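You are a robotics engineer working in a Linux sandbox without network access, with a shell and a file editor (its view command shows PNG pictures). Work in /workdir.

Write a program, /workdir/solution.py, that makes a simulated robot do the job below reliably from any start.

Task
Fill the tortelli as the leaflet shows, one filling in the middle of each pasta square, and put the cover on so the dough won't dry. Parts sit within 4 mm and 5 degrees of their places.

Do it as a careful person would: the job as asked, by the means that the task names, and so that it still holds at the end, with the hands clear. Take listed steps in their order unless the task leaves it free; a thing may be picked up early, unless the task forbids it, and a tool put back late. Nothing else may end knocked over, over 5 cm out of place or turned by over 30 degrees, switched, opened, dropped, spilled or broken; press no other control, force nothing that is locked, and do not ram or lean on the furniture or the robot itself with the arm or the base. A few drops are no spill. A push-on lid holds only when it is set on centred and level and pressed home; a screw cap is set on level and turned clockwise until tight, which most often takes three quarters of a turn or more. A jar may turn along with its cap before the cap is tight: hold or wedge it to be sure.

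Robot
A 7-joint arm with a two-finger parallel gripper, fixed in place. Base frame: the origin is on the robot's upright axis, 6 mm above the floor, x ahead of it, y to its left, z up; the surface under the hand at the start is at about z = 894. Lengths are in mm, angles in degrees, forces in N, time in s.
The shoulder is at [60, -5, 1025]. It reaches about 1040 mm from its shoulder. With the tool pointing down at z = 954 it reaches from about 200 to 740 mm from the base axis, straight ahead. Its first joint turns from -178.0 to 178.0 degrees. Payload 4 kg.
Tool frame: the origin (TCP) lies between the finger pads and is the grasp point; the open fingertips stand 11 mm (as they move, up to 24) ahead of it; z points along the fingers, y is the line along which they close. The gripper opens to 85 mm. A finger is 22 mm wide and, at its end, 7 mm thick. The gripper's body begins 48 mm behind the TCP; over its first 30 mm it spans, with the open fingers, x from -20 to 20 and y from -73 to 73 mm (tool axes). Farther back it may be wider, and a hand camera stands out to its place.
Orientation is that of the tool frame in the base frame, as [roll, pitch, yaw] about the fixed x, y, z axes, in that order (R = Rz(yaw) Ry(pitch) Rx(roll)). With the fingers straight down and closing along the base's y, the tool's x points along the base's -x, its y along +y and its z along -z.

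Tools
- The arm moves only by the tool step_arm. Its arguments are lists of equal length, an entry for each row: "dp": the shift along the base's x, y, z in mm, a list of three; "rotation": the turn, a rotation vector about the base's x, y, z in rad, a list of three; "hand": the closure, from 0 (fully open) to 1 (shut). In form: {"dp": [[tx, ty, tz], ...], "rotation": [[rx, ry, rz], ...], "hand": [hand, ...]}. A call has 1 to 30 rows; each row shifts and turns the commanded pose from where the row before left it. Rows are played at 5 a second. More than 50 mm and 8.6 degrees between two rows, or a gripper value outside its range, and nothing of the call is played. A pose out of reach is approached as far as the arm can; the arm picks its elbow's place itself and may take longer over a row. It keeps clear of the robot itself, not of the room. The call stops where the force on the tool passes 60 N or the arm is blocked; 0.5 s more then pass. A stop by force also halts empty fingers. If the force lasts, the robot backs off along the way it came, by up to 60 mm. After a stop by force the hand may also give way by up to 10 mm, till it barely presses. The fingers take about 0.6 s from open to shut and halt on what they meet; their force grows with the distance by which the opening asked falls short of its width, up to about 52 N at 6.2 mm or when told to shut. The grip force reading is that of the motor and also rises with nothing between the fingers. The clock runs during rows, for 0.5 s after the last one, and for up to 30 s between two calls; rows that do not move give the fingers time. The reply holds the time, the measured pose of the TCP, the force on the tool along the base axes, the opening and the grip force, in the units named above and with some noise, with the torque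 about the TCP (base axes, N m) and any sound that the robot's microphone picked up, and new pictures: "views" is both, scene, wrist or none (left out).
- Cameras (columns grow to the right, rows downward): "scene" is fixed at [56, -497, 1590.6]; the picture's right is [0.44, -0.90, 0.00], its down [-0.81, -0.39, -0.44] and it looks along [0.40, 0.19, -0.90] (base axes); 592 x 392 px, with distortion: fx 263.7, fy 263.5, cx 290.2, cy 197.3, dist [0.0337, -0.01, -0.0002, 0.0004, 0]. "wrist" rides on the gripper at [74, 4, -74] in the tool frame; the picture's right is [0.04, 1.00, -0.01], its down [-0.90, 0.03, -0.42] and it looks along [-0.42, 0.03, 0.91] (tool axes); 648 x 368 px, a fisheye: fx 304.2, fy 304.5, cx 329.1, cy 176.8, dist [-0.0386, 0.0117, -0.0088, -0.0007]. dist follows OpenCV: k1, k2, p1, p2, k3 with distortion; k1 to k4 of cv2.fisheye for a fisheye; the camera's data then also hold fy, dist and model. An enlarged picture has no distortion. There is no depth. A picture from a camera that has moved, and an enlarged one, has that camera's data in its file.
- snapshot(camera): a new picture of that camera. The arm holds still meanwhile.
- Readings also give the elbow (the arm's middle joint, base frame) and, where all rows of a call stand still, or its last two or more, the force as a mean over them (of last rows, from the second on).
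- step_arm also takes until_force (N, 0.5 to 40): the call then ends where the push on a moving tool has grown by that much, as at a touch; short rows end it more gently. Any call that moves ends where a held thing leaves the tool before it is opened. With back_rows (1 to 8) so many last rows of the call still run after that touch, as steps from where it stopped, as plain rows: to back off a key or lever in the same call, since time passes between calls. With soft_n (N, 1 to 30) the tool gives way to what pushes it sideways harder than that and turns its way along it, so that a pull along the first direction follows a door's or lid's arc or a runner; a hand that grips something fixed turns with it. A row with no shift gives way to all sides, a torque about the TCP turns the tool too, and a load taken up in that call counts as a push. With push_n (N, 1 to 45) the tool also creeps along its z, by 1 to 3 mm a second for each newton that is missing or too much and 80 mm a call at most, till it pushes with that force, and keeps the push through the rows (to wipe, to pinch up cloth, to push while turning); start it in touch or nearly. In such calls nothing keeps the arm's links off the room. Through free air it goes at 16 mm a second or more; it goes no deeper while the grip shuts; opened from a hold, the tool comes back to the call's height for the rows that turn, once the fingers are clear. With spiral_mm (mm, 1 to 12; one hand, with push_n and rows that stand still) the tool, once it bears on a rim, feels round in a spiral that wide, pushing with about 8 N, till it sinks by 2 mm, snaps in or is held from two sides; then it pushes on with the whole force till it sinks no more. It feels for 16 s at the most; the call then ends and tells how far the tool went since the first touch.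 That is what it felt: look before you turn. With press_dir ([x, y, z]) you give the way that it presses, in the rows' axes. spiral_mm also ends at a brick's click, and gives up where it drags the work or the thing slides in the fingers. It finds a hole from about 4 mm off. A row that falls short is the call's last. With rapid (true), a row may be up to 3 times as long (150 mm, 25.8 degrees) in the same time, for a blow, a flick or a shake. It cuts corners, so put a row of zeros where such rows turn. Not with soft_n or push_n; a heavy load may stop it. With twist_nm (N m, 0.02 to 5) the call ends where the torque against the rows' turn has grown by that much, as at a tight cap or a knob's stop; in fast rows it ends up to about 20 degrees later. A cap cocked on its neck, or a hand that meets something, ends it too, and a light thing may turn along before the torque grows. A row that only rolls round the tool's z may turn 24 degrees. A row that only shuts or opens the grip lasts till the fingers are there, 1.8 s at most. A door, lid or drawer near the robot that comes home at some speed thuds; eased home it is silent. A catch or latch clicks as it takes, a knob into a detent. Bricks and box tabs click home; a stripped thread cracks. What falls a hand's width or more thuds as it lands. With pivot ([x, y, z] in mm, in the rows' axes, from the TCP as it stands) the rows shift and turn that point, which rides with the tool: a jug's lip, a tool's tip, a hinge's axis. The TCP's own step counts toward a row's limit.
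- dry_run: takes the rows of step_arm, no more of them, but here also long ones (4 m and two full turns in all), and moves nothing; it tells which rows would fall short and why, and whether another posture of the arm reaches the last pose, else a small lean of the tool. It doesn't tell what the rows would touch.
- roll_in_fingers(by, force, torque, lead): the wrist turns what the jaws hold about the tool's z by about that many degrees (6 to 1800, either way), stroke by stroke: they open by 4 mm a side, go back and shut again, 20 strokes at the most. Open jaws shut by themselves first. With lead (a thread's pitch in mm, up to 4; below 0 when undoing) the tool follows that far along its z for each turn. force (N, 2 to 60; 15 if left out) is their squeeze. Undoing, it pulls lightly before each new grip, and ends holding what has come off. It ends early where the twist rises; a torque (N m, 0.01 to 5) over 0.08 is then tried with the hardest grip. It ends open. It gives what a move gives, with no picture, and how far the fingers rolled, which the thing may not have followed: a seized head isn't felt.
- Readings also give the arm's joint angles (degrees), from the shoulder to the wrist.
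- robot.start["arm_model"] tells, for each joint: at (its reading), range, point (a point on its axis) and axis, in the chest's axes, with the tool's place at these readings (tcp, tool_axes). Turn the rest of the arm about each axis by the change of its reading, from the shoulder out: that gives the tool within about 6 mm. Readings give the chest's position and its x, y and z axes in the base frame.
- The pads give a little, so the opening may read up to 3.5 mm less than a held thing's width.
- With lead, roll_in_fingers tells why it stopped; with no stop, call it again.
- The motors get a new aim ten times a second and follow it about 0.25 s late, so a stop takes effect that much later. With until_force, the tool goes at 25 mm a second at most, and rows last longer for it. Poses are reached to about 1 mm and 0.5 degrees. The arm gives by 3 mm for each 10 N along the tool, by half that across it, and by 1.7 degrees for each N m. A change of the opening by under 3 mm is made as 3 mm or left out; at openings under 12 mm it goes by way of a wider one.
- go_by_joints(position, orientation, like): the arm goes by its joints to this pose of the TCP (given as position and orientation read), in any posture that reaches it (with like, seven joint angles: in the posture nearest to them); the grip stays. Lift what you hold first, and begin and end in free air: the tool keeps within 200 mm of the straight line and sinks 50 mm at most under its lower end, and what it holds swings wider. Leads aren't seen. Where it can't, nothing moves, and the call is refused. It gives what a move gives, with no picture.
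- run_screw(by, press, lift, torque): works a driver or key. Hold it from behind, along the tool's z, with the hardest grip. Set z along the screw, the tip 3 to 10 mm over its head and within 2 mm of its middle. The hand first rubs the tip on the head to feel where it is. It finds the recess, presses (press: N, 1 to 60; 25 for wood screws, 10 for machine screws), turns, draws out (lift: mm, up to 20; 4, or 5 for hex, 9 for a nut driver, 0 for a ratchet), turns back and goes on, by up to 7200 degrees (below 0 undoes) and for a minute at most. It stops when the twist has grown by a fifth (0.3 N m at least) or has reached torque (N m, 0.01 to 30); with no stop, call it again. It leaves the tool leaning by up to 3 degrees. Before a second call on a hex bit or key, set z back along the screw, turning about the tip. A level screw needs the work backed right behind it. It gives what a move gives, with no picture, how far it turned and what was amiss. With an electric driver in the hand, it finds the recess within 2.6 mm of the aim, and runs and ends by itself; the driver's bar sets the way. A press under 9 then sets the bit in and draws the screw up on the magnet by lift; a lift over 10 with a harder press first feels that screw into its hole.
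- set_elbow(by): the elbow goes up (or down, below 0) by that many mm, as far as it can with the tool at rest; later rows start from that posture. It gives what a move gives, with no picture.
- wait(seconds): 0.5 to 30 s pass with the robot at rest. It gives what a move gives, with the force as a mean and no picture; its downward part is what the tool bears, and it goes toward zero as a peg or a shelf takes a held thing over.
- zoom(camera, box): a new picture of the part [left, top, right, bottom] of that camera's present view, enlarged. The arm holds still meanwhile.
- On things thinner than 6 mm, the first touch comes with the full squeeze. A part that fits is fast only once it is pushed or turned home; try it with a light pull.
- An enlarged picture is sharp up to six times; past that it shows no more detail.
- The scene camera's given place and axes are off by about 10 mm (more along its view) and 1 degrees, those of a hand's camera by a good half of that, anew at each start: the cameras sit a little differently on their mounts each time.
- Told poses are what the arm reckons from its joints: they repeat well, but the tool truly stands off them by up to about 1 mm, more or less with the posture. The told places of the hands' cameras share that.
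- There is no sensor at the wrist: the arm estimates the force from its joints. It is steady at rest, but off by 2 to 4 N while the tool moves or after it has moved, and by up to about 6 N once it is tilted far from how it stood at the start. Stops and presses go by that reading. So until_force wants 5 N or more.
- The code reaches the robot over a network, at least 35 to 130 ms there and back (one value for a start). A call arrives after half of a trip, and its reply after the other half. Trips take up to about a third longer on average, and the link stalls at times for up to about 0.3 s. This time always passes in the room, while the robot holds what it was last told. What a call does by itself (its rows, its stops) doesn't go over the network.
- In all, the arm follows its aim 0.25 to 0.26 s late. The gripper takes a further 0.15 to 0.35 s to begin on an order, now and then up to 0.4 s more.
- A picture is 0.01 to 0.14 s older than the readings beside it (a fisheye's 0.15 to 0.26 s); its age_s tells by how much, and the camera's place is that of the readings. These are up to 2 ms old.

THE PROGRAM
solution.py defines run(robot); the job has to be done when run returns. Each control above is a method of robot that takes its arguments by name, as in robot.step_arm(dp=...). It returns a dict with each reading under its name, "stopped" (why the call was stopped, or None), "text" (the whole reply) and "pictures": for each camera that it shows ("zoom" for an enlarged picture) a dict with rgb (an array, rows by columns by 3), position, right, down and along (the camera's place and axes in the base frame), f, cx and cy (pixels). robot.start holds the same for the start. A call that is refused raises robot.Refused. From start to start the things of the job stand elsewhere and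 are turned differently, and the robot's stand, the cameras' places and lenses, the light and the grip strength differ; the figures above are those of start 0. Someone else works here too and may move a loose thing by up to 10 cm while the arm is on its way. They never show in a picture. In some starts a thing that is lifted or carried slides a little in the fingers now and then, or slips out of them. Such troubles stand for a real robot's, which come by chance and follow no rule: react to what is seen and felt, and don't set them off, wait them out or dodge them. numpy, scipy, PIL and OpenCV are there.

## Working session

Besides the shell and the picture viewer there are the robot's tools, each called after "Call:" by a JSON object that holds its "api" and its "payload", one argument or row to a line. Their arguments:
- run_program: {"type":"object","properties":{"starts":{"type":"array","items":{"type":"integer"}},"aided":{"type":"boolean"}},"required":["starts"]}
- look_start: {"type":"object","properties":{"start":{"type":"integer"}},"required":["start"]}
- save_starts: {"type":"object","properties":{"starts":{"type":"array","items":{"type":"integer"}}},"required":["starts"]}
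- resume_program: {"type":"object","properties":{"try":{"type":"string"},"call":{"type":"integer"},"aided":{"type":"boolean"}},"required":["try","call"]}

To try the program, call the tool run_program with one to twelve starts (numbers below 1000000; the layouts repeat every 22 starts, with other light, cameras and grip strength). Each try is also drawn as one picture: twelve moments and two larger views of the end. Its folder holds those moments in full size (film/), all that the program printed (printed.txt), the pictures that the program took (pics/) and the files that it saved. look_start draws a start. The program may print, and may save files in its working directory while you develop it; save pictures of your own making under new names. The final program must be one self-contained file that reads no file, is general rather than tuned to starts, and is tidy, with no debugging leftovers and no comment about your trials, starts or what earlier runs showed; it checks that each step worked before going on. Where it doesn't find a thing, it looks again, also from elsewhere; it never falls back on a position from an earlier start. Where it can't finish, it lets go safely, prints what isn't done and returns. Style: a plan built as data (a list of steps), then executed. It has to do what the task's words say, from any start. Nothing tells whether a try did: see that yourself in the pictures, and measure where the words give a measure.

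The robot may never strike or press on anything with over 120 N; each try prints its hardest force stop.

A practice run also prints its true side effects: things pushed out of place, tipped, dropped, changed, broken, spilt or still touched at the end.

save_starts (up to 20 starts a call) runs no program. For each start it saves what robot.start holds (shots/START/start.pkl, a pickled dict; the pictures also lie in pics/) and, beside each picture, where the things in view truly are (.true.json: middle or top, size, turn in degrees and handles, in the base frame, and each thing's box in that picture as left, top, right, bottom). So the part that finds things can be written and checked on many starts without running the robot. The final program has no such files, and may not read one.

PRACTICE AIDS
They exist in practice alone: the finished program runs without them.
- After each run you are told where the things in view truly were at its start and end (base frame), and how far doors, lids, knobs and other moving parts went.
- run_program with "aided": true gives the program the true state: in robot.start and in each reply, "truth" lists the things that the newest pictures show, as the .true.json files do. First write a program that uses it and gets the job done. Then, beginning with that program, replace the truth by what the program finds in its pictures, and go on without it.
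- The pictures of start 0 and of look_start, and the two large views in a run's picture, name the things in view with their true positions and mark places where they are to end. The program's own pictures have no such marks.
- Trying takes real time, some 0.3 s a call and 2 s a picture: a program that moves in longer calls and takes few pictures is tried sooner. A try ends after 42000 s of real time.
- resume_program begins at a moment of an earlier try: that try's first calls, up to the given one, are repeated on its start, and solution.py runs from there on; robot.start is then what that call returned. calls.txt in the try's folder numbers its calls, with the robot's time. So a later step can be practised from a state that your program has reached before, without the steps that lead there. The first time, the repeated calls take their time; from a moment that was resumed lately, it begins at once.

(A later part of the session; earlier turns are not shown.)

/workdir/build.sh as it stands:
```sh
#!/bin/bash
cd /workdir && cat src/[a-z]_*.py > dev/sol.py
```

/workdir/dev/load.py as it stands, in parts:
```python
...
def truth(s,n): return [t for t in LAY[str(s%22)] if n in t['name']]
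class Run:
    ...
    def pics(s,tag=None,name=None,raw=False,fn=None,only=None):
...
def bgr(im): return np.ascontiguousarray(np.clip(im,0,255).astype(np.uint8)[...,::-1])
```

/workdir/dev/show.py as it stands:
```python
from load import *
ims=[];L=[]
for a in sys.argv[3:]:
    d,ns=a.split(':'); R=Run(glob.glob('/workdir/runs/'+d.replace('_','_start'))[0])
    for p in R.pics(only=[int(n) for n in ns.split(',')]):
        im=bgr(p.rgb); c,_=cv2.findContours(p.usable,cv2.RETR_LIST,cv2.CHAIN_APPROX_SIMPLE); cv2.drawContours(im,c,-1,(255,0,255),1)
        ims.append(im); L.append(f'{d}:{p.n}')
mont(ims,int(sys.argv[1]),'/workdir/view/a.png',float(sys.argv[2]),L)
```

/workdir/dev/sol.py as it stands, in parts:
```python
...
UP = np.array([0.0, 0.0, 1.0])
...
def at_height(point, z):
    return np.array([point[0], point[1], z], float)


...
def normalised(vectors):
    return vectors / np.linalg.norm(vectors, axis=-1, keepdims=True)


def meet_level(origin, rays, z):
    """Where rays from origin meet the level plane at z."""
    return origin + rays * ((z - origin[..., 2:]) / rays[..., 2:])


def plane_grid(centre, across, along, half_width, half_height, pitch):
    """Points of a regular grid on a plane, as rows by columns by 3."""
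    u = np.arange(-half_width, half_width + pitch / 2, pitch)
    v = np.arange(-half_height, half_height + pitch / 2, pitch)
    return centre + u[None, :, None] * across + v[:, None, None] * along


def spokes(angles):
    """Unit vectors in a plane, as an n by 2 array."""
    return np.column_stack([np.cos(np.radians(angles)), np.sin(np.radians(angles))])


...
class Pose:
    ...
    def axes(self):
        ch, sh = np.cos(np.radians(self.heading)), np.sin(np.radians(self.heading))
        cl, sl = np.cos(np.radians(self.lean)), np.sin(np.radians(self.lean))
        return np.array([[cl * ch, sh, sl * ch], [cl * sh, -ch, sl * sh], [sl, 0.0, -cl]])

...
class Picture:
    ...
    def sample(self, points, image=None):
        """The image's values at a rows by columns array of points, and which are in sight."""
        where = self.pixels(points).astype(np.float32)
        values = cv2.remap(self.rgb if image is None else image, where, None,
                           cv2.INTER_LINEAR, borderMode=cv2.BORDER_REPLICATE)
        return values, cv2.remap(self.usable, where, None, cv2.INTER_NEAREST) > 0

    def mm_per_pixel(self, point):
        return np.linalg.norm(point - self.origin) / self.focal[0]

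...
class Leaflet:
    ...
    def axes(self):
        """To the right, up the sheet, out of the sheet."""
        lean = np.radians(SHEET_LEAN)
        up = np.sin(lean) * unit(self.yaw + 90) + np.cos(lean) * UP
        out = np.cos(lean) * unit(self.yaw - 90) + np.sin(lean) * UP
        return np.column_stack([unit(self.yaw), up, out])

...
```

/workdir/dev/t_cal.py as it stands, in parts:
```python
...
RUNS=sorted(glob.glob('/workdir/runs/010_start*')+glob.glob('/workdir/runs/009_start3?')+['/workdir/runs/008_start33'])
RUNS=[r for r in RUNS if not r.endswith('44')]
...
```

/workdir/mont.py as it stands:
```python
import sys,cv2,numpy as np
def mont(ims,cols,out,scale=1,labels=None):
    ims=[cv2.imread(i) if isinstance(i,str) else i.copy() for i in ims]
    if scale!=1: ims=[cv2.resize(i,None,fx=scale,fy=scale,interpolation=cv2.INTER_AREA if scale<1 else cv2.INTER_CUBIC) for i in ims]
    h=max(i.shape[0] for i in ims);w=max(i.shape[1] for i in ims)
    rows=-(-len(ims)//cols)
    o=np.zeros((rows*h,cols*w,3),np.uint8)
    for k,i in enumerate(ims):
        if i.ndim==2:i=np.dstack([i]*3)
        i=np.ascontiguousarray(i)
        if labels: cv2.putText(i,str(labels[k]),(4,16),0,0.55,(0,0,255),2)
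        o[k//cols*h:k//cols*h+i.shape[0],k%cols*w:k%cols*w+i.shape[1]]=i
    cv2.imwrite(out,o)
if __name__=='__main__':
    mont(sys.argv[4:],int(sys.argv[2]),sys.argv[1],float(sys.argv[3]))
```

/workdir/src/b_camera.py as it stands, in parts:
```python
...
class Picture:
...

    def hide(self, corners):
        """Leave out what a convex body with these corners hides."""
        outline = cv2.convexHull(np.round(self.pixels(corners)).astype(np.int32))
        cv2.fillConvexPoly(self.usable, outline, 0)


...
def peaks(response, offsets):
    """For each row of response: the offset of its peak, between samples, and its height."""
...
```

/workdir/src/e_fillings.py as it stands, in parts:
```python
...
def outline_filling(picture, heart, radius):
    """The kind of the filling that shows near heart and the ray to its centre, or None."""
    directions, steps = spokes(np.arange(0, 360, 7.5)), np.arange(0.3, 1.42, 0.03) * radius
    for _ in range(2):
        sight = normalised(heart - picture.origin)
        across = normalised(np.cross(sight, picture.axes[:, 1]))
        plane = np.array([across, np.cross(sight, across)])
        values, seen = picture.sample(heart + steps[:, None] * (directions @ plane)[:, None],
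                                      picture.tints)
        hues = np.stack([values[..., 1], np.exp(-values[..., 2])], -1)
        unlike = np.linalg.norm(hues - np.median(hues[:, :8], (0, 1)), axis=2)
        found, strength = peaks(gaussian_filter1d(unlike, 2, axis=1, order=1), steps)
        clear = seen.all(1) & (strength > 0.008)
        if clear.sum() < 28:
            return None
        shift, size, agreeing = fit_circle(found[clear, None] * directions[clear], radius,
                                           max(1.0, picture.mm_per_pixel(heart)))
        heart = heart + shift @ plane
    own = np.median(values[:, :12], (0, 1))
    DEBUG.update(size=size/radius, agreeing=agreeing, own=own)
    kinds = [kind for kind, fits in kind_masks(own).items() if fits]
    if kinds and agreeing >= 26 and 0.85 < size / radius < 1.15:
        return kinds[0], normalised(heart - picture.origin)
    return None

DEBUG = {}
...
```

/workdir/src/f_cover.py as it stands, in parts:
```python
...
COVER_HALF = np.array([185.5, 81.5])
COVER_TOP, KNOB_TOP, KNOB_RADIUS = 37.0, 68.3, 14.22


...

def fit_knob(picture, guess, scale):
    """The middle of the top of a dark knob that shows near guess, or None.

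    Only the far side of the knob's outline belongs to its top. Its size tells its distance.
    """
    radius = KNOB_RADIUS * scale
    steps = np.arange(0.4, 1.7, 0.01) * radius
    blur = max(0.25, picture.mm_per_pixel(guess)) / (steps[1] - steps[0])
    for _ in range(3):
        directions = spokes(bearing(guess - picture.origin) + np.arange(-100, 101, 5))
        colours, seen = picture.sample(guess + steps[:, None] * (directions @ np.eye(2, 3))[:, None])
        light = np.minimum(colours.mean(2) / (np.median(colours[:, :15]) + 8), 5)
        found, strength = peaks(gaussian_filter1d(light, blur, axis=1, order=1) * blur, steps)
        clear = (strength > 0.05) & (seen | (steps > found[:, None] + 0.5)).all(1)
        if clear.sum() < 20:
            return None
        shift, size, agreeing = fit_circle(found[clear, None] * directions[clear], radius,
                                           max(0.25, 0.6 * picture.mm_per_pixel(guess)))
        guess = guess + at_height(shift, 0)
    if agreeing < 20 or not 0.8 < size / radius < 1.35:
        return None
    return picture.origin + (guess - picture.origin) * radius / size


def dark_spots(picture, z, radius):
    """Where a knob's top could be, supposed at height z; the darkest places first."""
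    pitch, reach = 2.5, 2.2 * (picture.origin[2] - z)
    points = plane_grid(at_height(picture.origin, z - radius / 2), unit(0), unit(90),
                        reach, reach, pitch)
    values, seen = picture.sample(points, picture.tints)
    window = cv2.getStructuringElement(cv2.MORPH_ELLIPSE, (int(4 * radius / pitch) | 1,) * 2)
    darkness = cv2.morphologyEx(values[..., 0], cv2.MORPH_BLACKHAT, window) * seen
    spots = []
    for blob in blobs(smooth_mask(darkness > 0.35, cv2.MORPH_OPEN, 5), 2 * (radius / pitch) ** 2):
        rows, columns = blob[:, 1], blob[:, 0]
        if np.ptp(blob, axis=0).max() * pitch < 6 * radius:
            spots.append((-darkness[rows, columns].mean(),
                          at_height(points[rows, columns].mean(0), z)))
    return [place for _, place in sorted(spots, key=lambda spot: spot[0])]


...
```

View /workdir/start0/pics/000_scene.png

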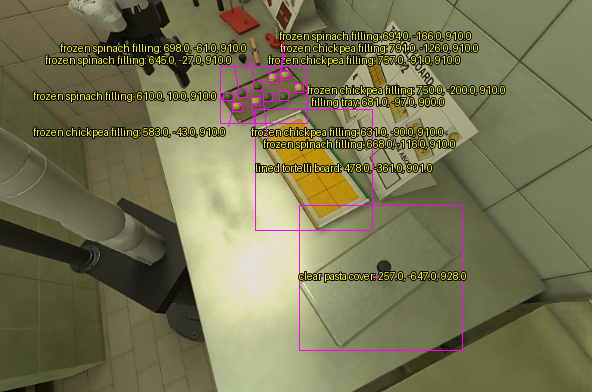

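```bash
cd /workdir && cat dev/t_cal.py | head -20; python3 -c "
import json,numpy as np
L=json.load(open('dev/layouts.json'))
for k in range(22):
    l=L[str(k)]
    g=lambda n:[t for t in l if n in t['name']][0]
    c,b,t=g('cover'),g('board'),g('filling tray')
    r=lambda p:(round(np.hypot(p[0]-60,p[1]+5)),round(np.degrees(np.arctan2(p[1]+5,p[0]-60))))
    print(k,'cov',c['centre'][:2],c['yaw'],r(c['centre']),'board',b['centre'][:2],b['yaw'],r(b['centre']),round(b['size'][0]/390,2),'tray',t['centre'][:2],t['yaw'],[x['name'] for x in l if not any(w in x['name'] for w in('cover','board','filling'))])
"; grep -vE '^[0-9]+ ' runs/012_start51/log.txt | tail -30; grep -E 'put_on|lower_into|carry' runs/012_start51/log.txt | tail -62 | head -30 | cut -c1-220
```

```text
from load import *
RUNS=sorted(glob.glob('/workdir/runs/010_start*')+glob.glob('/workdir/runs/009_start3?')+['/workdir/runs/008_start33'])
RUNS=[r for r in RUNS if not r.endswith('44')]
if __name__=='__main__':
  for d in RUNS:
    R=Run(d); b=R.board
    T=[t for t in R.start['truth'] if 'board' in t['name']][0]
    ev=[round(green_edge_evidence(p,b),2) for p in R.pics('cal')]
    print(R.start_no,(b.centre[:2]-T['centre'][:2]).round(1),'table err',round(b.table-T['foot_top_z'][0],1),'yaw',round(wrap(b.yaw-T['turn_deg'] if 'turn_deg' in T else 0),1),'scale',round(b.scale*390/T['size'][0],3),ev)
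  print(T); print([t for t in R.start['truth'] if 'spinach' in t['name']][0]);print([t for t in R.start['truth'] if 'cover' in t['name']]); print([t['name'] for t in R.start['truth']])
0 cov [257.0, -647.0] -31.0 (672, -73) board [478.0, -361.0] -125.0 (549, -40) 1.0 tray [681.0, -97.0] -123.0 []
1 cov [696.0, -452.0] 5.0 (777, -35) board [582.0, -128.0] 2.0 (536, -13) 0.96 tray [589.0, 181.0] -84.0 ['black top knob', 'thumb nut', 'wooden cross handle']
2 cov [621.0, -803.0] 174.0 (975, -55) board [555.0, -465.0] -102.0 (676, -43) 0.89 tray [541.0, -131.0] -60.0 ['black top knob', 'thumb nut', 'wooden cross handle']
3 cov [693.0, -746.0] -6.0 (975, -49) board [569.0, -423.0] -69.0 (659, -39) 0.96 tray [606.0, -103.0] -108.0 ['black top knob', 'thumb nut', 'thumb nut', 'wooden cross handle']
4 cov [553.0, -686.0] 2.0 (841, -54) board [507.0, -418.0] -22.0 (609, -43) 1.01 tray [631.0, -101.0] -87.0 ['black top knob', 'thumb nut', 'wooden cross handle']
5 cov [691.0, -664.0] 24.0 (912, -46) board [516.0, -335.0] -82.0 (563, -36) 1.01 tray [561.0, -3.0] -69.0 []
6 cov [661.0, -645.0] -9.0 (878, -47) board [553.0, -384.0] 15.0 (622, -38) 1.01 tray [579.0, -30.0] -103.0 ['black top knob']
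7 cov [719.0, -753.0] -7.0 (997, -49) board [475.0, -385.0] 152.0 (563, -42) 1.0 tray [555.0, -93.0] -103.0 ['black top knob', 'thumb nut', 'thumb nut']
8 cov [707.0, -711.0] -6.0 (958, -47) board [429.0, -349.0] 38.0 (504, -43) 0.92 tray [648.0, -30.0] -92.0 ['black top knob', 'thumb nut', 'thumb nut']
9 cov [689.0, -579.0] 26.0 (852, -42) board [538.0, -250.0] 171.0 (537, -27) 0.91 tray [575.0, -8.0] -99.0 ['thumb nut', 'black top knob']
10 cov [566.0, -738.0] 20.0 (891, -55) board [591.0, -396.0] -92.0 (659, -36) 0.89 tray [546.0, -47.0] -100.0 ['black top knob', 'thumb nut', 'wooden cross handle']
11 cov [709.0, -644.0] 14.0 (911, -45) board [531.0, -344.0] 142.0 (580, -36) 0.97 tray [551.0, 0.0] -85.0 ['black top knob', 'thumb nut', 'wooden cross handle']
12 cov [737.0, -476.0] 9.0 (825, -35) board [648.0, -136.0] -92.0 (602, -13) 0.98 tray [618.0, 200.0] -68.0 ['black top knob']
13 cov [289.0, -658.0] -38.0 (692, -71) board [368.0, -332.0] 139.0 (449, -47) 0.94 tray [663.0, -70.0] -144.0 ['tortelli leaflet', 'black top knob']
14 cov [645.0, -376.0] 0.0 (693, -32) board [513.0, -22.0] 13.0 (453, -2) 0.96 tray [546.0, 325.0] -73.0 ['tortelli leaflet']
15 cov [662.0, -741.0] -15.0 (951, -51) board [619.0, -404.0] -80.0 (687, -36) 1.01 tray [608.0, -49.0] -83.0 ['black top knob']
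GRASP chickpea ochre 5 [450.6 -22.  899.9] -10 0 0 6
PLACED [-1.4  1.3  0. ]
GRASP chickpea ochre 5 [ 368.  -291.1  903.2] 60 0 0 15
GRASP spinach green 5 [ 337.2 -352.1  903.2] 70 0 0 22
GRASP spinach green 5 [ 337.5 -352.1  903.2] 70 0 0 22
GRASP spinach green 5 [ 337.3 -352.   903.2] 70 0 0 22
GRASP spinach green 5 [ 337.7 -352.1  903.2] 70 0 0 22
GRASP spinach green 5 [ 337.4 -351.8  903.2] 70 0 0 22
GRASP spinach green 5 [ 337.5 -352.   903.2] 70 0 0 22
GRASP spinach green 5 [ 337.6 -352.1  903.2] 70 0 0 22
GRASP spinach green 5 [ 337.9 -352.3  903.2] 70 0 0 22
GRASP spinach green 5 [ 337.8 -352.   903.2] 70 0 0 22
GRASP spinach green 5 [ 337.5 -351.9  903.2] 70 0 0 22
GRASP spinach green 5 [ 337.3 -352.   903.2] 70 0 0 22
GRASP spinach green 5 [ 337.6 -352.1  903.2] 70 0 0 22
GRASP spinach green 5 [ 337.6 -352.   903.2] 70 0 0 22
GRASP chickpea ochre 5 [ 367.1 -290.2  903.2] 60 0 0 15
PLACED [-0.3 -0.2  0. ]
COVER (array([ 717.5, -753.9,  962.7]), 174.4, array([-19.8,  26.8,  29.5]), 402.6) False [5.1, 11.6]
KNOB 5 64 -22
COVER (array([ 717.6, -753.7,  962.5]), 173.4, array([ 0.1,  0.2, -0.2]), 402.5) False [4.9]
COVER None False None
TROUBLE the cover can't be carried to its place
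KNOB 5 64 -22
COVER (array([ 716.3, -753. ,  961.9]), 172.5, array([ 0. , -0.3, -6. ]), 400.9) False [4.8]
COVER None False None
TROUBLE the cover can't be carried to its place
Not done: a spinach filling on square 5 along the green edge (it didn't work out).
Not done: a last check of the fillings (it didn't work out).
Not done: the cover on the board (the cover can't be carried to its place).
34 carry/travel/move/play t53.1 p[579.1,-479.3,975.6] q[-43,62,-4,16,4,97,0] F[-2.3,0.1,-0.9] g29.3 
35 execute/fill/carry/look
47 carry/travel/move/play t71.7 p[519.0,-447.7,975.6] q[-46,51,-4,40,3,89,-1] F[1.9,1.1,2.6] g28.8 
48 execute/fill/carry/look
60 carry/travel/move/play t90.4 p[458.3,-416.3,975.3] q[-48,40,-4,62,2,78,-2] F[-0.2,-0.5,0.7] g28.8 
61 execute/fill/carry/look
73 carry/travel/move/play t110.4 p[397.9,-385.0,976.0] q[-50,31,-3,78,2,71,-1] F[0.0,1.8,-0.3] g28.4 
74 execute/fill/carry/look
86 carry/travel/move/play t127.6 p[337.4,-353.1,974.1] q[-53,23,-2,91,1,66,-1] F[-0.1,2.4,-0.2] g29.3 
87 execute/fill/carry/look
99 carry/travel/move/play t147.1 p[610.0,-418.3,977.2] q[-39,56,-7,29,6,89,-2] F[1.0,0.3,1.2] g28.8 
100 execute/fill/carry/look
112 carry/travel/move/play t165.5 p[550.6,-387.2,975.2] q[-41,48,-7,46,5,86,-2] F[-0.2,-0.6,1.3] g29.5 
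113 execute/fill/carry/look
125 carry/travel/move/play t183.9 p[490.9,-356.5,975.9] q[-43,37,-6,67,4,76,-3] F[-0.8,1.1,1.6] g29.3 
126 execute/fill/carry/look
140 fill/carry/travel/raise_elbow t204.1 p[648.5,-163.2,974.1] q[11,36,23,80,16,52,-68] F[1.0,-1.1,1.9] g28.8 
141 carry/travel/move/play t206.6 p[424.1,-317.5,977.0] q[-24,11,14,117,10,23,-22] F[-0.7,-1.2,2.0] g28.8 
142 execute/fill/carry/look
154 carry/travel/move/play t224.6 p[369.8,-292.7,975.1] q[-37,20,9,96,-3,64,4] F[-1.2,1.0,-0.5] g29.5 
155 execute/fill/carry/look
221 carry/travel/move/play t326.6 p[369.6,-293.0,974.8] q[-36,20,11,96,-4,65,5] F[-0.5,-0.1,1.1] g29.5 
222 execute/fill/carry/look
230 execute/put_on/locate/set_opening t336.8 p[426.2,-329.2,1094.3] q[-32,7,11,95,-2,53,1] F[-0.8,0.7,1.4] g85.3 
237 put_on/locate/overlook/rest t344.6 p[486.9,-396.2,1255.8] q[-41,4,2,84,-1,42,1] F[1.1,-1.8,1.7] g85.3 
238 execute/put_on/locate/look
240 put_on/locate/look_at/zoom
242 put_on/pick/look_at/zoom
243 put_on/pick/move/play t351.9 p[711.5,-747.7,987.6] q[-52,73,-5,22,-11,22,17] F[1.0,-0.5,2.0] g85.3 
244 put_on/pick/feel/play t354.0 p[710.2,-748.0,960.0] q[-52,74,-6,26,-11,18,18] F[0.9,-2.3,2.5] g55.2 Traceback (most recent call last):
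  File "<string>", line 7, in <module>
    c,b,t=g('cover'),g('board'),g('filling tray')
                                ~^^^^^^^^^^^^^^^^
  File "<string>", line 6, in <lambda>
    g=lambda n:[t for t in l if n in t['name']][0]
               ~~~~~~~~~~~~~~~~~~~~~~~~~~~~~~~~^^^
IndexError: list index out of range
```

```bash
cd /workdir && python3 -c "
import json,numpy as np
L=json.load(open('dev/layouts.json'))
for k in range(16,22):
    l=L[str(k)]
    g=lambda n:([t for t in l if n in t['name']] or [dict(centre=[0,0],yaw=0,size=[0])])[0]
    c,b,t=g('cover'),g('board'),g('filling tray')
    r=lambda p:(round(np.hypot(p[0]-60,p[1]+5)),round(np.degrees(np.arctan2(p[1]+5,p[0]-60))))
    print(k,'cov',c['centre'][:2],c['yaw'],r(c['centre']),'board',b['centre'][:2],b['yaw'],r(b['centre']),round(b['size'][0]/390,2),'tray',t['centre'][:2],t['yaw'])
"; grep -E '^(24[4-9]|25[0-8]) ' runs/012_start51/log.txt | cut -c1-230; echo; grep -n -A40 '^KNOB' runs/012_start34/log.txt | head -50 | cut -c1-200
```

```text
16 cov [662.0, -732.0] 2.0 (944, -50) board [544.0, -394.0] -79.0 (621, -39) 0.97 tray [0, 0] 0
17 cov [878.0, -57.0] 72.0 (820, -4) board [686.0, 106.0] -125.0 (636, 10) 0.92 tray [419.0, 335.0] -19.0
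18 cov [738.0, -677.0] -11.0 (955, -45) board [670.0, -315.0] -103.0 (684, -27) 0.97 tray [0, 0] 0
19 cov [578.0, -670.0] 11.0 (843, -52) board [518.0, -358.0] 143.0 (578, -38) 0.95 tray [0, 0] 0
20 cov [793.0, -544.0] -3.0 (910, -36) board [647.0, -236.0] -79.0 (631, -21) 0.98 tray [0, 0] 0
21 cov [580.0, -788.0] 15.0 (940, -56) board [573.0, -423.0] -90.0 (662, -39) 1.01 tray [566.0, -108.0] -99.0
244 put_on/pick/feel/play t354.0 p[710.2,-748.0,960.0] q[-52,74,-6,26,-11,18,18] F[0.9,-2.3,2.5] g55.2 
245 execute/put_on/pick/set_opening t356.4 p[711.2,-747.2,959.3] q[-52,74,-5,25,-11,18,17] F[0.7,-2.6,1.6] g28.8 
246 put_on/carry/move/play t358.8 p[710.4,-746.3,963.3] q[-51,75,-3,20,-10,25,15] F[-0.3,-1.1,-0.4] g28.8 stopped in row 6: the arm was blocked; the commanded pose is now the m
247 put_on/carry/move/play t364.2 p[469.7,-379.4,1019.1] q[5,23,37,127,-54,-29,20] F[0.5,-1.5,-0.7] g28.8 
248 put_on/lower_into_seat/look_at/zoom
249 park/carry/move/play t366.2 p[470.0,-378.9,1068.8] q[13,17,45,123,-70,-25,41] F[2.7,-1.2,-1.9] g28.8 
250 park/carry/move/play t370.4 p[520.8,-745.7,1009.6] q[-82,58,-40,63,28,7,8] F[0.3,-1.3,-1.5] g28.8 
251 park/carry/move/play t373.2 p[711.4,-746.2,1001.9] q[-55,75,-32,17,24,28,6] F[0.3,-2.2,-1.4] g28.8 
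252 park/carry/move/play t374.9 p[709.6,-746.3,965.2] q[-55,77,-31,16,24,28,6] F[0.2,-0.8,-0.3] g28.8 stopped in row 3: the arm was blocked; the commanded pose is now the m
253 park/carry/move/play t376.9 p[709.8,-746.9,960.2] q[-54,78,-30,16,23,28,7] F[-0.3,-0.6,0.2] g28.8 stopped in row 4: the arm was blocked; the commanded pose is now the m
254 execute/let_go/feel/play t378.3 p[710.2,-746.9,960.2] q[-55,78,-30,16,23,27,7] F[-0.3,-0.5,0.5] g28.8 stopped in row 4: the force on the tool changed by as much as was aske
255 run/execute/let_go/set_opening t379.9 p[710.3,-746.8,960.4] q[-54,78,-30,16,23,28,7] F[0.0,-0.6,1.8] g38.4 
256 let_go/rise/move/play t381.3 p[709.5,-746.5,1009.8] q[-52,79,-31,2,21,39,11] F[0.0,-2.1,2.1] g38.4 
257 let_go/back_off/move/play t383.1 p[661.5,-701.0,1086.2] q[-60,57,-27,40,23,26,-1] F[-0.6,-2.0,1.7] g85.3 
258 back_off/overlook/swing/turn_joints t386.2 p[403.7,-393.1,1201.1] q[-50,4,-1,84,0,56,0] F[-0.4,-1.0,0.8] g85.3 

252:KNOB -25 32 79
253-223 pick/travel/move/play t302.3 p[734.7,-470.4,1024.3] q[-26,61,21,18,-4,73,-28] F[0.2,1.4,-0.1] g85.2 
254-224 put_on/pick/look_at/zoom
255-COVER (array([ 737.5, -474.5,  966.4]), 9.3, array([-0.1, -0.4, -1.8]), 266.9) False [16.5]
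256-225 put_on/pick/move/play t303.8 p[735.0,-469.0,996.5] q[-25,60,21,27,-4,66,-28] F[0.2,0.4,0.3] g85.2 
257-226 put_on/pick/feel/play t305.8 p[735.1,-470.5,967.6] q[-24,60,21,32,-4,61,-28] F[1.2,-0.1,1.0] g55.2 
258-227 execute/put_on/pick/set_opening t307.8 p[734.8,-470.4,968.6] q[-24,60,21,32,-4,61,-28] F[0.6,0.9,2.9] g28.5 
259-228 put_on/carry/move/play t309.6 p[734.9,-470.5,1016.9] q[-26,61,21,21,-4,71,-28] F[0.7,-0.4,-3.0] g28.5 
260-229 put_on/carry/move/play t312.2 p[544.9,-468.7,1017.5] q[-28,32,20,78,-2,41,-17] F[1.0,0.5,-2.4] g28.5 
261-230 put_on/carry/move/play t316.5 p[642.6,-136.2,1026.3] q[-40,27,-23,87,-14,44,49] F[-1.0,-0.8,-1.9] g28.5 
262-231 put_on/lower_into_seat/look_at/zoom
263-COVER None False None
264-232 park/carry/move/play t318.3 p[642.9,-136.5,1075.8] q[-39,25,-23,80,-14,52,46] F[-0.6,0.2,-3.1] g28.5 
265-233 park/carry/move/play t322.5 p[545.1,-467.7,1020.1] q[-28,32,18,79,0,40,-18] F[1.2,0.0,-2.6] g28.5 
266-234 park/carry/move/play t325.1 p[734.5,-470.8,1019.7] q[-26,60,19,21,-2,71,-28] F[0.6,0.0,-1.6] g28.5 
267-235 put_on/park/feel/play t329.9 p[735.0,-470.2,968.4] q[-24,59,19,33,-2,60,-29] F[0.6,-0.9,-0.5] g28.5 stopped in row 19: the force on the tool changed by as much as was ask
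268-236 put_on/park/release/set_opening t331.4 p[735.0,-470.3,968.5] q[-24,60,19,33,-2,60,-29] F[0.6,-1.1,1.1] g55.2 
269-237 release/rise/move/play t332.8 p[734.7,-470.5,1023.2] q[-26,60,19,20,-2,72,-28] F[0.7,-0.6,-0.1] g85.2 
270-238 put_on/park/look_at/zoom
271-COVER (array([ 737.2, -474.9,  965.1]), 9.3, array([-0.3, -0.8, -3.1]), 267.3) False [16.5]
272-239 view/travel/move/play t336.0 p[563.3,-128.1,1100.2] q[-12,11,4,90,-2,55,3] F[0.8,-0.6,0.3] g85.2 
273-240 check_fillings/misfilled/survey/zoom
274:KNOB -25 32 79
275-241 pick/travel/move/play t339.5 p[735.2,-470.4,1022.6] q[-26,61,22,18,-4,73,-28] F[0.8,-0.9,0.1] g85.2 
276-242 put_on/pick/look_at/zoom
277-COVER (array([ 739.2, -474.7,  967.8]), 9.4, array([1.9, 0.1, 2.7]), 266.8) False [16.5]
278-243 put_on/pick/move/play t341.1 p[736.2,-470.1,996.7] q[-25,60,22,26,-4,66,-29] F[0.9,-0.1,1.0] g85.2 
279-244 put_on/pick/feel/play t342.8 p[737.2,-469.9,969.0] q[-24,60,22,31,-4,62,-29] F[0.2,0.2,1.6] g55.2 
280-245 execute/put_on/pick/set_opening t344.2 p[736.7,-470.3,969.0] q[-24,60,22,31,-4,62,-28] F[0.0,-0.2,1.2] g28.5 
281-246 put_on/carry/move/play t345.9 p[736.8,-469.9,1018.7] q[-26,61,21,19,-4,72,-28] F[0.5,-0.4,-2.0] g28.5 
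282-247 put_on/carry/move/play t348.5 p[547.3,-467.2,1018.4] q[-27,32,20,77,-2,41,-17] F[0.9,-1.0,-3.0] g28.5 
283-248 put_on/carry/move/play t352.7 p[641.7,-138.0,1024.9] q[-39,27,-22,87,-15,44,48] F[-0.2,-1.4,-3.2] g27.9 
284-249 put_on/lower_into_seat/look_at/zoom
285-COVER None False None
286-250 park/carry/move/play t354.5 p[641.7,-138.1,1075.1] q[-39,25,-22,80,-14,52,46] F[-1.5,-0.1,-4.2] g27.9 
287-251 park/carry/move/play t358.7 p[546.1,-467.7,1019.0] q[-28,32,19,78,0,41,-18] F[1.2,0.2,-1.0] g27.9 
288-252 park/carry/move/play t361.3 p[734.9,-469.3,1019.3] q[-26,60,20,22,-2,70,-28] F[0.4,-0.1,-2.6] g27.9 
289-253 put_on/park/feel/play t365.6 p[733.4,-468.8,972.0] q[-24,60,20,32,-2,62,-29] F[0.9,-0.2,-0.3] g27.9 stopped in row 19: the force on the tool changed by as much as was ask
290-254 put_on/park/release/set_opening t367.0 p[734.7,-469.3,972.1] q[-24,60,20,32,-2,62,-29] F[0.2,0.5,0.1] g55.2 
291-255 release/rise/move/play t368.4 p[734.3,-469.3,1026.7] q[-26,60,19,19,-3,72,-28] F[0.9,-0.6,-1.0] g85.2 
292-256 put_on/park/look_at/zoom
293-COVER (array([ 735.9, -471.5,  966.3]), 6.3, array([-1.6,  2.6, -1.9]), 254.6) False [16.8]
294-257 view/travel/move/play t371.6 p[562.9,-129.5,1101.2] q[-13,11,2,90,-1,55,3] F[1.2,-0.2,0.8] g85.2 
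295-258 check_fillings/misfilled/survey/zoom
296:KNOB -25 32 82
297-259 pick/travel/move/play t375.1 p[733.2,-466.7,1022.7] q[-26,60,20,20,-3,72,-28] F[0.0,0.4,0.5] g85.2 
298-260 put_on/pick/look_at/zoom
299-COVER (array([ 736.6, -471. ,  967.4]), 6.4, array([0.7, 0.5, 1.1]), 254.5) False [16.7]
300-261 put_on/pick/move/play t376.7 p[734.4,-466.2,997.3] q[-24,59,20,28,-2,66,-29] F[-0.9,0.2,0.9] g85.2 
301-262 put_on/pick/feel/play t378.5 p[734.0,-466.3,968.8] q[-24,59,20,34,-2,60,-30] F[1.0,-0.3,0.2] g55.2 
```

```bash
cd /workdir/dev && python3 -c "
from load import *
R=Run('/workdir/runs/012_start34')
print([(p.n,p.stack[-3]) for p in R.pics(fn='put_on')][:30])
print(R.calls[-1]['reply']['text'])
R=Run('/workdir/runs/012_start51')
print(R.calls[245]['reply']['text'])
print(R.start['arm_model'])
"
```

```text
[(217, 'locate_leaflet'), (220, 'put_on'), (222, 'locate'), (224, 'pick'), (231, 'lower_into_seat'), (238, 'park'), (242, 'pick'), (249, 'lower_into_seat'), (256, 'park'), (260, 'pick'), (267, 'lower_into_seat'), (274, 'park'), (278, 'pick'), (285, 'lower_into_seat'), (292, 'park'), (296, 'pick'), (303, 'lower_into_seat'), (310, 'park'), (314, 'pick'), (321, 'lower_into_seat'), (328, 'park'), (332, 'pick'), (339, 'lower_into_seat'), (346, 'park'), (350, 'pick'), (357, 'lower_into_seat'), (364, 'park'), (368, 'pick'), (375, 'lower_into_seat'), (382, 'park')]
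time_s: 753.6
position: [569.3, -116.8, 1201.2]
orientation: [-180.0, -34.9, -13.0]
contact_force: [0.2, -1.2, -2.0]
mean force: [0.25, -0.86, -2.15]
wrist_torque: [-0.1, -0.35, -0.05]
finger_gap: 85.2
grip_force: 0.2
joint angles: [-14.6, 4.3, -1.7, 83.8, 0.2, 57.0, -0.1]
elbow: [89.2, -12.9, 1444.2]
chest position: [-0.1, 0.2, 1024.8]
chest axes: [[1.0, 0.0, 0.0], [0.0, 1.0, 0.0], [0.0, 0.0, 1.0]]
time_s: 358.8
position: [710.4, -746.3, 963.3]
orientation: [-178.9, -61.5, -45.2]
contact_force: [-0.3, -1.1, -0.4]
wrist_torque: [-0.34, -0.21, 0.11]
finger_gap: 28.8
grip_force: 53.8
joint angles: [-51.4, 74.8, -3.1, 19.7, -10.4, 24.7, 14.7]
elbow: [309.2, -320.1, 1135.1]
joints allow a turn about the tool's z of: [200.0, -170.0]
chest position: [0.2, -0.0, 1024.8]
chest axes: [[1.0, 0.0, 0.0], [0.0, 1.0, 0.0], [0.0, 0.0, 1.0]]
stops so far: 1
stopped in row 6: the arm was blocked; the commanded pose is now the measured one
{'at': [-33.73, 19.67, -70.92, 78.41, 18.55, 94.64, 145.16], 'range': [[-175.0, 175.0], [-126.0, 126.0], [-175.0, 175.0], [2.0, 145.0], [-175.0, 175.0], [-117.0, 117.0], [-175.0, 175.0]], 'point': [[60.0, 0.0, -128.4], [57.0, -4.5, 0.0], [112.4, -49.1, 198.1], [167.7, -83.5, 398.2], [335.3, 39.1, 417.2], [422.2, 99.1, 425.8], [422.0, 99.4, 258.4]], 'axis': [[0.0, 0.0, 1.0], [0.5553, 0.8317, 0.0], [-0.28, 0.1869, -0.9416], [-0.5585, 0.766, 0.3182], [-0.8211, -0.5649, -0.0814], [-0.5669, 0.8238, 0.0012], [0.0003, -0.0013, 1.0]], 'slides': [False, False, False, False, False, False, False], 'tcp': [422.0, 99.6, 116.3], 'tool_axes': [[-1.0, 0.0054, 0.0003], [0.0054, 1.0, 0.0013], [-0.0003, 0.0013, -1.0]]}
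```

```bash
cd /workdir && ./build.sh && cd dev && python3 show.py 3 0.75 012_34:224,231,249,267 012_51:242,248
```

```text
(no output)
```

View /workdir/view/a.png

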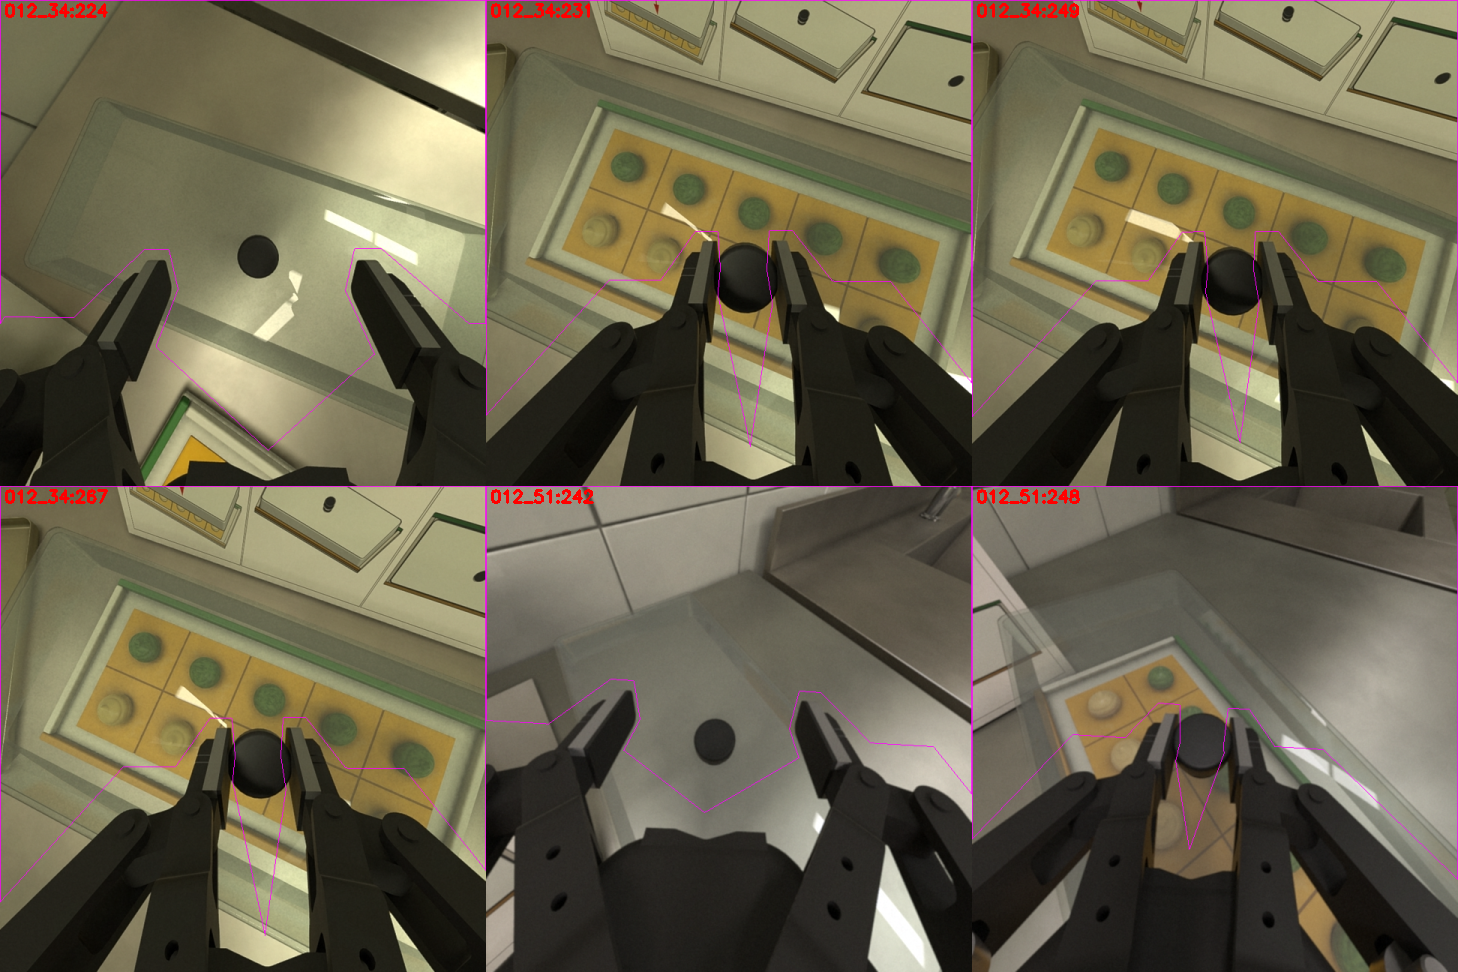

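```bash
cd /workdir/dev && cat > t_side.py <<'E'
from t_cal import *
ims=[];L=[]
for d in RUNS+['/workdir/runs/012_start34','/workdir/runs/012_start51']:
    R=Run(d); c=truth(R.start_no,'cover')[0]; s=R.board.scale
    k=at_height(c['centre'],R.board.table+KNOB_TOP*s)
    best=None
    for p in R.pics():
        if p.n>245: break
        v=k-p.origin; ang=np.degrees(np.arccos(-normalised(v)[2]))
        if not p.sample(k[None,None])[1].all() or v@p.axes[:,2]<0: continue
        sc=np.sin(np.radians(ang))**2/p.mm_per_pixel(k)
        if best is None or sc>best[0]: best=sc,p,ang
    sc,p,ang=best
    v=normalised(k-p.origin); a=normalised(np.cross(v,UP)); 
    im,_=p.sample(plane_grid(k-10*UP,a,np.cross(v,a),40,40,0.3))
    ims.append(bgr(255*(im/255)**0.6)); L.append(f'{R.start_no} {ang:.0f} {p.mm_per_pixel(k):.2f}')
mont(ims,6,1,'/workdir/view/a.png',1,L) if 0 else mont(ims,6,'/workdir/view/a.png',0.9,L)
E
python3 t_side.py
```

```text
(no output)
```

View /workdir/view/a.png

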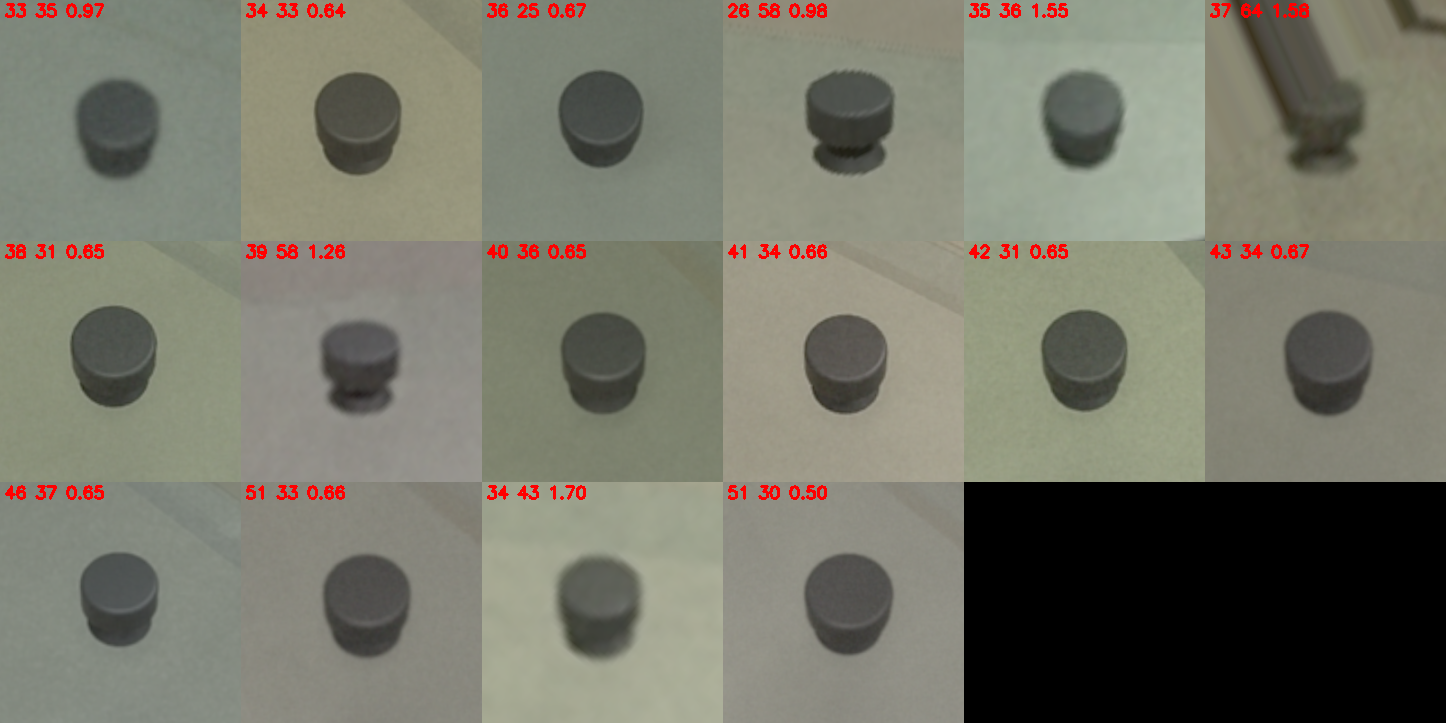

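```bash
cd /workdir && python3 - <<'E'
import re
s=open('src/f_cover.py').read()
a=s.index('def fit_knob'); b=s.index('def dark_spots')
s=s[:a]+'''def trace_knob(picture, top, scale):
    """The rays that graze a dark knob whose top is about at the given place."""
    middle = top - 11 * scale * UP
    directions = spokes(np.arange(0, 360, 5)) @ picture.plane_through(middle)
    steps = np.arange(6, 30, 0.15) * scale
    blur = max(0.25, picture.mm_per_pixel(top)) / (steps[1] - steps[0])
    colours, seen = picture.sample(middle + steps[:, None] * directions[:, None])
    light = np.minimum(colours.mean(2) / (np.median(colours[:, :15]) + 8), 5)
    found, strength = peaks(gaussian_filter1d(light, blur, axis=1, order=1) * blur, steps)
    clear = (strength > 0.05) & (seen | (steps > found[:, None] + 0.5)).all(1)
    return middle + found[clear, None] * directions[clear] - picture.origin


def fit_knob(picture, top, scale):
    """The middle of the top of a dark knob that shows near a place, or None.

    The size of its outline tells how far away it is.
    """
    depths, radii = KNOB_PROFILE.T * scale

    def misses(place):
        hits = meet_level(picture.origin, rays[:, None], place[2] - depths[:, None])
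        return (np.linalg.norm((hits - place)[..., :2], axis=2) - radii).min(1)

    supposed = np.linalg.norm(top - picture.origin)
    slack = max(0.3, 0.6 * picture.mm_per_pixel(top))
    for spread in (3.0, 2 * slack, slack / 2):
        rays = trace_knob(picture, top, scale)
        if len(rays) < 20:
            return None
        top = least_squares(lambda place: np.append(misses(place), 0.02 * (place - top)), top,
                            loss="cauchy", f_scale=spread).x
        if not 0.7 < np.linalg.norm(top - picture.origin) / supposed < 1.3:
            return None
    agreeing = (np.abs(misses(top)) < slack).sum()
    DEBUG.update(knob=(agreeing, len(rays)), rays=rays, misses=misses(top))  # DEBUG
    return top if agreeing >= max(20, 0.55 * len(rays)) else None


'''+s[b:]
s=s.replace('''COVER_TOP, KNOB_TOP, KNOB_RADIUS = 37.0, 68.3, 14.22
''','''COVER_TOP, KNOB_TOP, KNOB_RADIUS = 37.0, 68.3, 14.5
# The knob's head and the flange under it: depth under the top, and radius.
KNOB_PROFILE = np.array([[depth, KNOB_RADIUS] for depth in np.linspace(0.7, 13.5, 8)]
                        + [[31.0, 12.5]])
''')
open('src/f_cover.py','w').write(s)
s=open('src/b_camera.py').read()
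s=s.replace('''    def hide(self''','''    def plane_through(self, point):
        """Two unit vectors at right angles to each other and to the line of sight."""
        sight = normalised(point - self.origin)
        across = normalised(np.cross(sight, self.axes[:, 1]))
        return np.array([across, np.cross(sight, across)])

    def hide(self''')
open('src/b_camera.py','w').write(s)
s=open('src/e_fillings.py').read()
s=s.replace('''        sight = normalised(heart - picture.origin)
        across = normalised(np.cross(sight, picture.axes[:, 1]))
        plane = np.array([across, np.cross(sight, across)])
''','''        plane = picture.plane_through(heart)
''')
open('src/e_fillings.py','w').write(s)
E
./build.sh; cd dev; cat > t_prof.py <<'E'
from t_cal import *
D=[]
for d in RUNS+['/workdir/runs/012_start34','/workdir/runs/012_start51']:
    R=Run(d); s=R.board.scale
    for p in R.pics(name='zoom'):
        if p.n>245: break
        T=[t for t in p.truth or [] if 'cover' in t['name']] or truth(R.start_no,'cover')
        k=at_height(T[0]['centre'],T[0]['foot_top_z'][1])
        v=k-p.origin
        if p.gap<60 or not p.sample(k[None,None])[1].all() or v@p.axes[:,2]<0 or p.mm_per_pixel(k)>0.9: continue
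        f=fit_knob(p,k,s)
        if f is None: print(R.start_no,p.n,'none'); continue
        D.append((p.origin,DEBUG['rays'],f,k,s,R.start_no,p.mm_per_pixel(k),R.board.table-T[0]['foot_top_z'][0]))
print(len(D))
def res(x):
    out=[]
    dep=np.append(np.linspace(x[0],x[1],8),x[3]); rad=np.append([x[2]]*8,x[4])
    for (o,rays,f,k,s,_,mpp,dz),u in zip(D,x[5:].reshape(-1,3)):
        pl=k+u; h=meet_level(o,rays[:,None],pl[2]-dep[:,None]*s)
        out.append((np.linalg.norm((h-pl)[...,:2],axis=2)-rad*s).min(1)); out.append([0.3*(u[2]-dz),0.1*u[0],0.1*u[1]])
    return np.concatenate(out)
x0=np.concatenate([[.7,13.5,14.5,31,12.5]]+[meet_level(d[0],d[2]-d[0],d[3][2])-d[3] for d in D])
r=least_squares(res,x0,loss='soft_l1',f_scale=0.2); print(r.x[:5].round(2),np.median(abs(r.fun)))
print(r.x[5:].reshape(-1,3).std(0))
E
python3 t_prof.py
```

```text
32
[ 1.18 11.76 14.29 24.39 12.27] 0.03865579702028743
[0.92626014 0.85192272 1.13056833]
```

```bash
cd /workdir && sed -i 's/37.0, 68.3, 14.5$/37.0, 68.3, 14.3/; s/np.linspace(0.7, 13.5, 8)/np.linspace(1.1, 11.8, 8)/; s/\[\[31.0, 12.5\]\]/[[24.4, 12.3]]/' src/f_cover.py && ./build.sh && cd dev && cat > t_knob.py <<'E'
from t_cal import *
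rng=np.random.default_rng(0)
for d in RUNS+['/workdir/runs/012_start34','/workdir/runs/012_start51']:
    R=Run(d); s=R.board.scale; o=f'{R.start_no}'
    for p in R.pics():
        if p.n>310: break
        T=[t for t in p.truth or [] if 'cover' in t['name']]
        if not T: continue
        k=np.array(T[0]['centre'])+34.15*s*UP
        v=k-p.origin
        if not p.sample(k[None,None])[1].all() or v@p.axes[:,2]<0 or (p.model=='fisheye' and p.origin[2]<1250): continue
        f=fit_knob(p,k+rng.normal(0,2.5,3),s); a=DEBUG.pop('knob',None)
        o+=f" |{'H' if p.gap<40 else ''}{p.mm_per_pixel(k):.1f} "+(','.join(f'{x:.1f}' for x in f-k) if f is not None else 'NONE')+(f' {a[0]}/{a[1]}' if a and a[0]<60 else '')
    print(o)
E
python3 t_knob.py
```

```text
33 |2.0 16.4,-19.5,-22.4 |4.3 35.7,-44.6,-52.3 |2.2 10.8,-22.7,-16.9 |1.0 0.5,0.8,-3.1 |1.1 0.3,0.4,-3.8
34 |1.9 5.1,-3.9,-6.5 |0.6 0.2,1.2,-0.0 |0.6 0.5,0.7,1.5
36 |1.8 4.5,-6.9,-7.1 |1.0 2.3,0.3,-2.5 |0.7 0.9,0.2,-1.3 |0.6 0.4,0.3,-0.4
26 |1.6 0.6,-3.1,-6.1 |1.5 3.5,-3.8,-6.2 |1.0 1.8,-1.4,-3.1 |0.7 -0.0,-0.1,-1.1 |0.6 -0.2,-0.2,-1.3
35 |1.5 -1.4,-2.7,-3.9 |1.3 -0.2,-1.7,-3.7 |1.0 0.8,-1.3,-1.7 |0.6 -0.0,-0.6,-0.6 |0.6 -0.1,-0.5,-0.4
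37 |2.0 5.3,-15.1,-15.7 |1.8 7.2,-8.7,-12.2 |0.7 0.2,-1.1,-2.4 |0.6 0.6,-0.8,-0.9
38 |1.8 5.6,-6.1,-5.7 |1.8 8.7,-6.0,-7.9 |0.7 2.9,0.0,0.8 |0.6 1.0,-0.4,-0.8
39 |1.6 5.1,-2.0,-9.5 |1.5 4.8,0.4,-8.5 |0.6 -0.9,-0.3,-0.9 |0.6 -0.5,-0.2,-0.8
40 |1.9 4.0,-10.1,-10.0 |1.7 6.8,-6.4,-8.9 |0.6 0.3,-0.8,-1.1 |0.6 -0.2,-0.7,0.1
41 |1.6 0.4,-1.9,-3.0 |1.5 2.2,-2.9,-5.2 |0.7 -1.1,0.1,0.0 |0.6 -0.6,-0.1,0.1
42 |1.9 2.7,-4.1,-5.9 |1.7 4.7,-3.2,-7.0 |0.7 -0.1,0.1,0.4 |0.6 0.1,0.5,-1.2
43 |1.9 1.9,-18.4,-16.2 |1.7 6.9,-12.4,-13.6 |1.0 1.7,-3.5,-4.3 |0.7 0.0,-1.9,-2.2 |0.6 -0.8,-1.4,-1.5
46 |1.9 4.9,-7.7,-8.6 |1.8 8.2,-7.5,-10.4 |0.6 0.7,-0.3,-0.7 |0.6 0.2,-0.2,-2.0
51 |2.0 10.2,-16.4,-20.4 |1.3 0.6,-7.3,-8.7 |2.0 17.7,-15.0,-21.8 |0.7 -0.8,-1.8,-4.2 |0.6 -1.4,-1.5,-4.0
34 |1.7 2.5,-2.7,-5.6 |1.7 2.3,-3.6,-6.2 |1.7 2.3,-4.0,-6.5 |1.7 2.6,-4.4,-6.0 |0.6 1.0,1.7,0.7 |0.5 0.4,1.7,-0.4 |H0.3 -0.4,1.1,0.4 40/40 |0.5 0.1,1.3,-1.6 |0.5 2.1,1.4,1.1 |H0.4 0.4,-0.4,-0.1 37/37 |0.5 0.8,0.6,-0.3 |0.5 1.5,1.2,0.7 |H0.3 0.1,0.2,0.4 40/40 |0.5 0.1,0.8,-0.6 |0.5 -0.3,0.7,-1.9 |H0.3 -0.1,0.7,0.2 39/40 |0.5 -0.0,0.9,-0.4 |0.5 0.1,0.9,0.5 |H0.3 0.3,0.3,0.0 38/38 |0.5 0.6,1.2,-0.6
51 |2.0 10.3,-16.1,-19.6 |2.0 11.9,-18.3,-21.6 |1.3 0.9,-6.7,-6.6 |2.0 10.0,-15.4,-18.5 |1.9 11.3,-17.7,-20.1 |0.5 -1.2,-1.2,-2.3 |0.5 -1.2,-0.8,-2.6 |H0.4 -0.4,-0.7,-2.6 32/36 |0.6 -1.4,-1.2,-3.4 |H0.4 -0.7,-0.2,-2.5 34/36
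```

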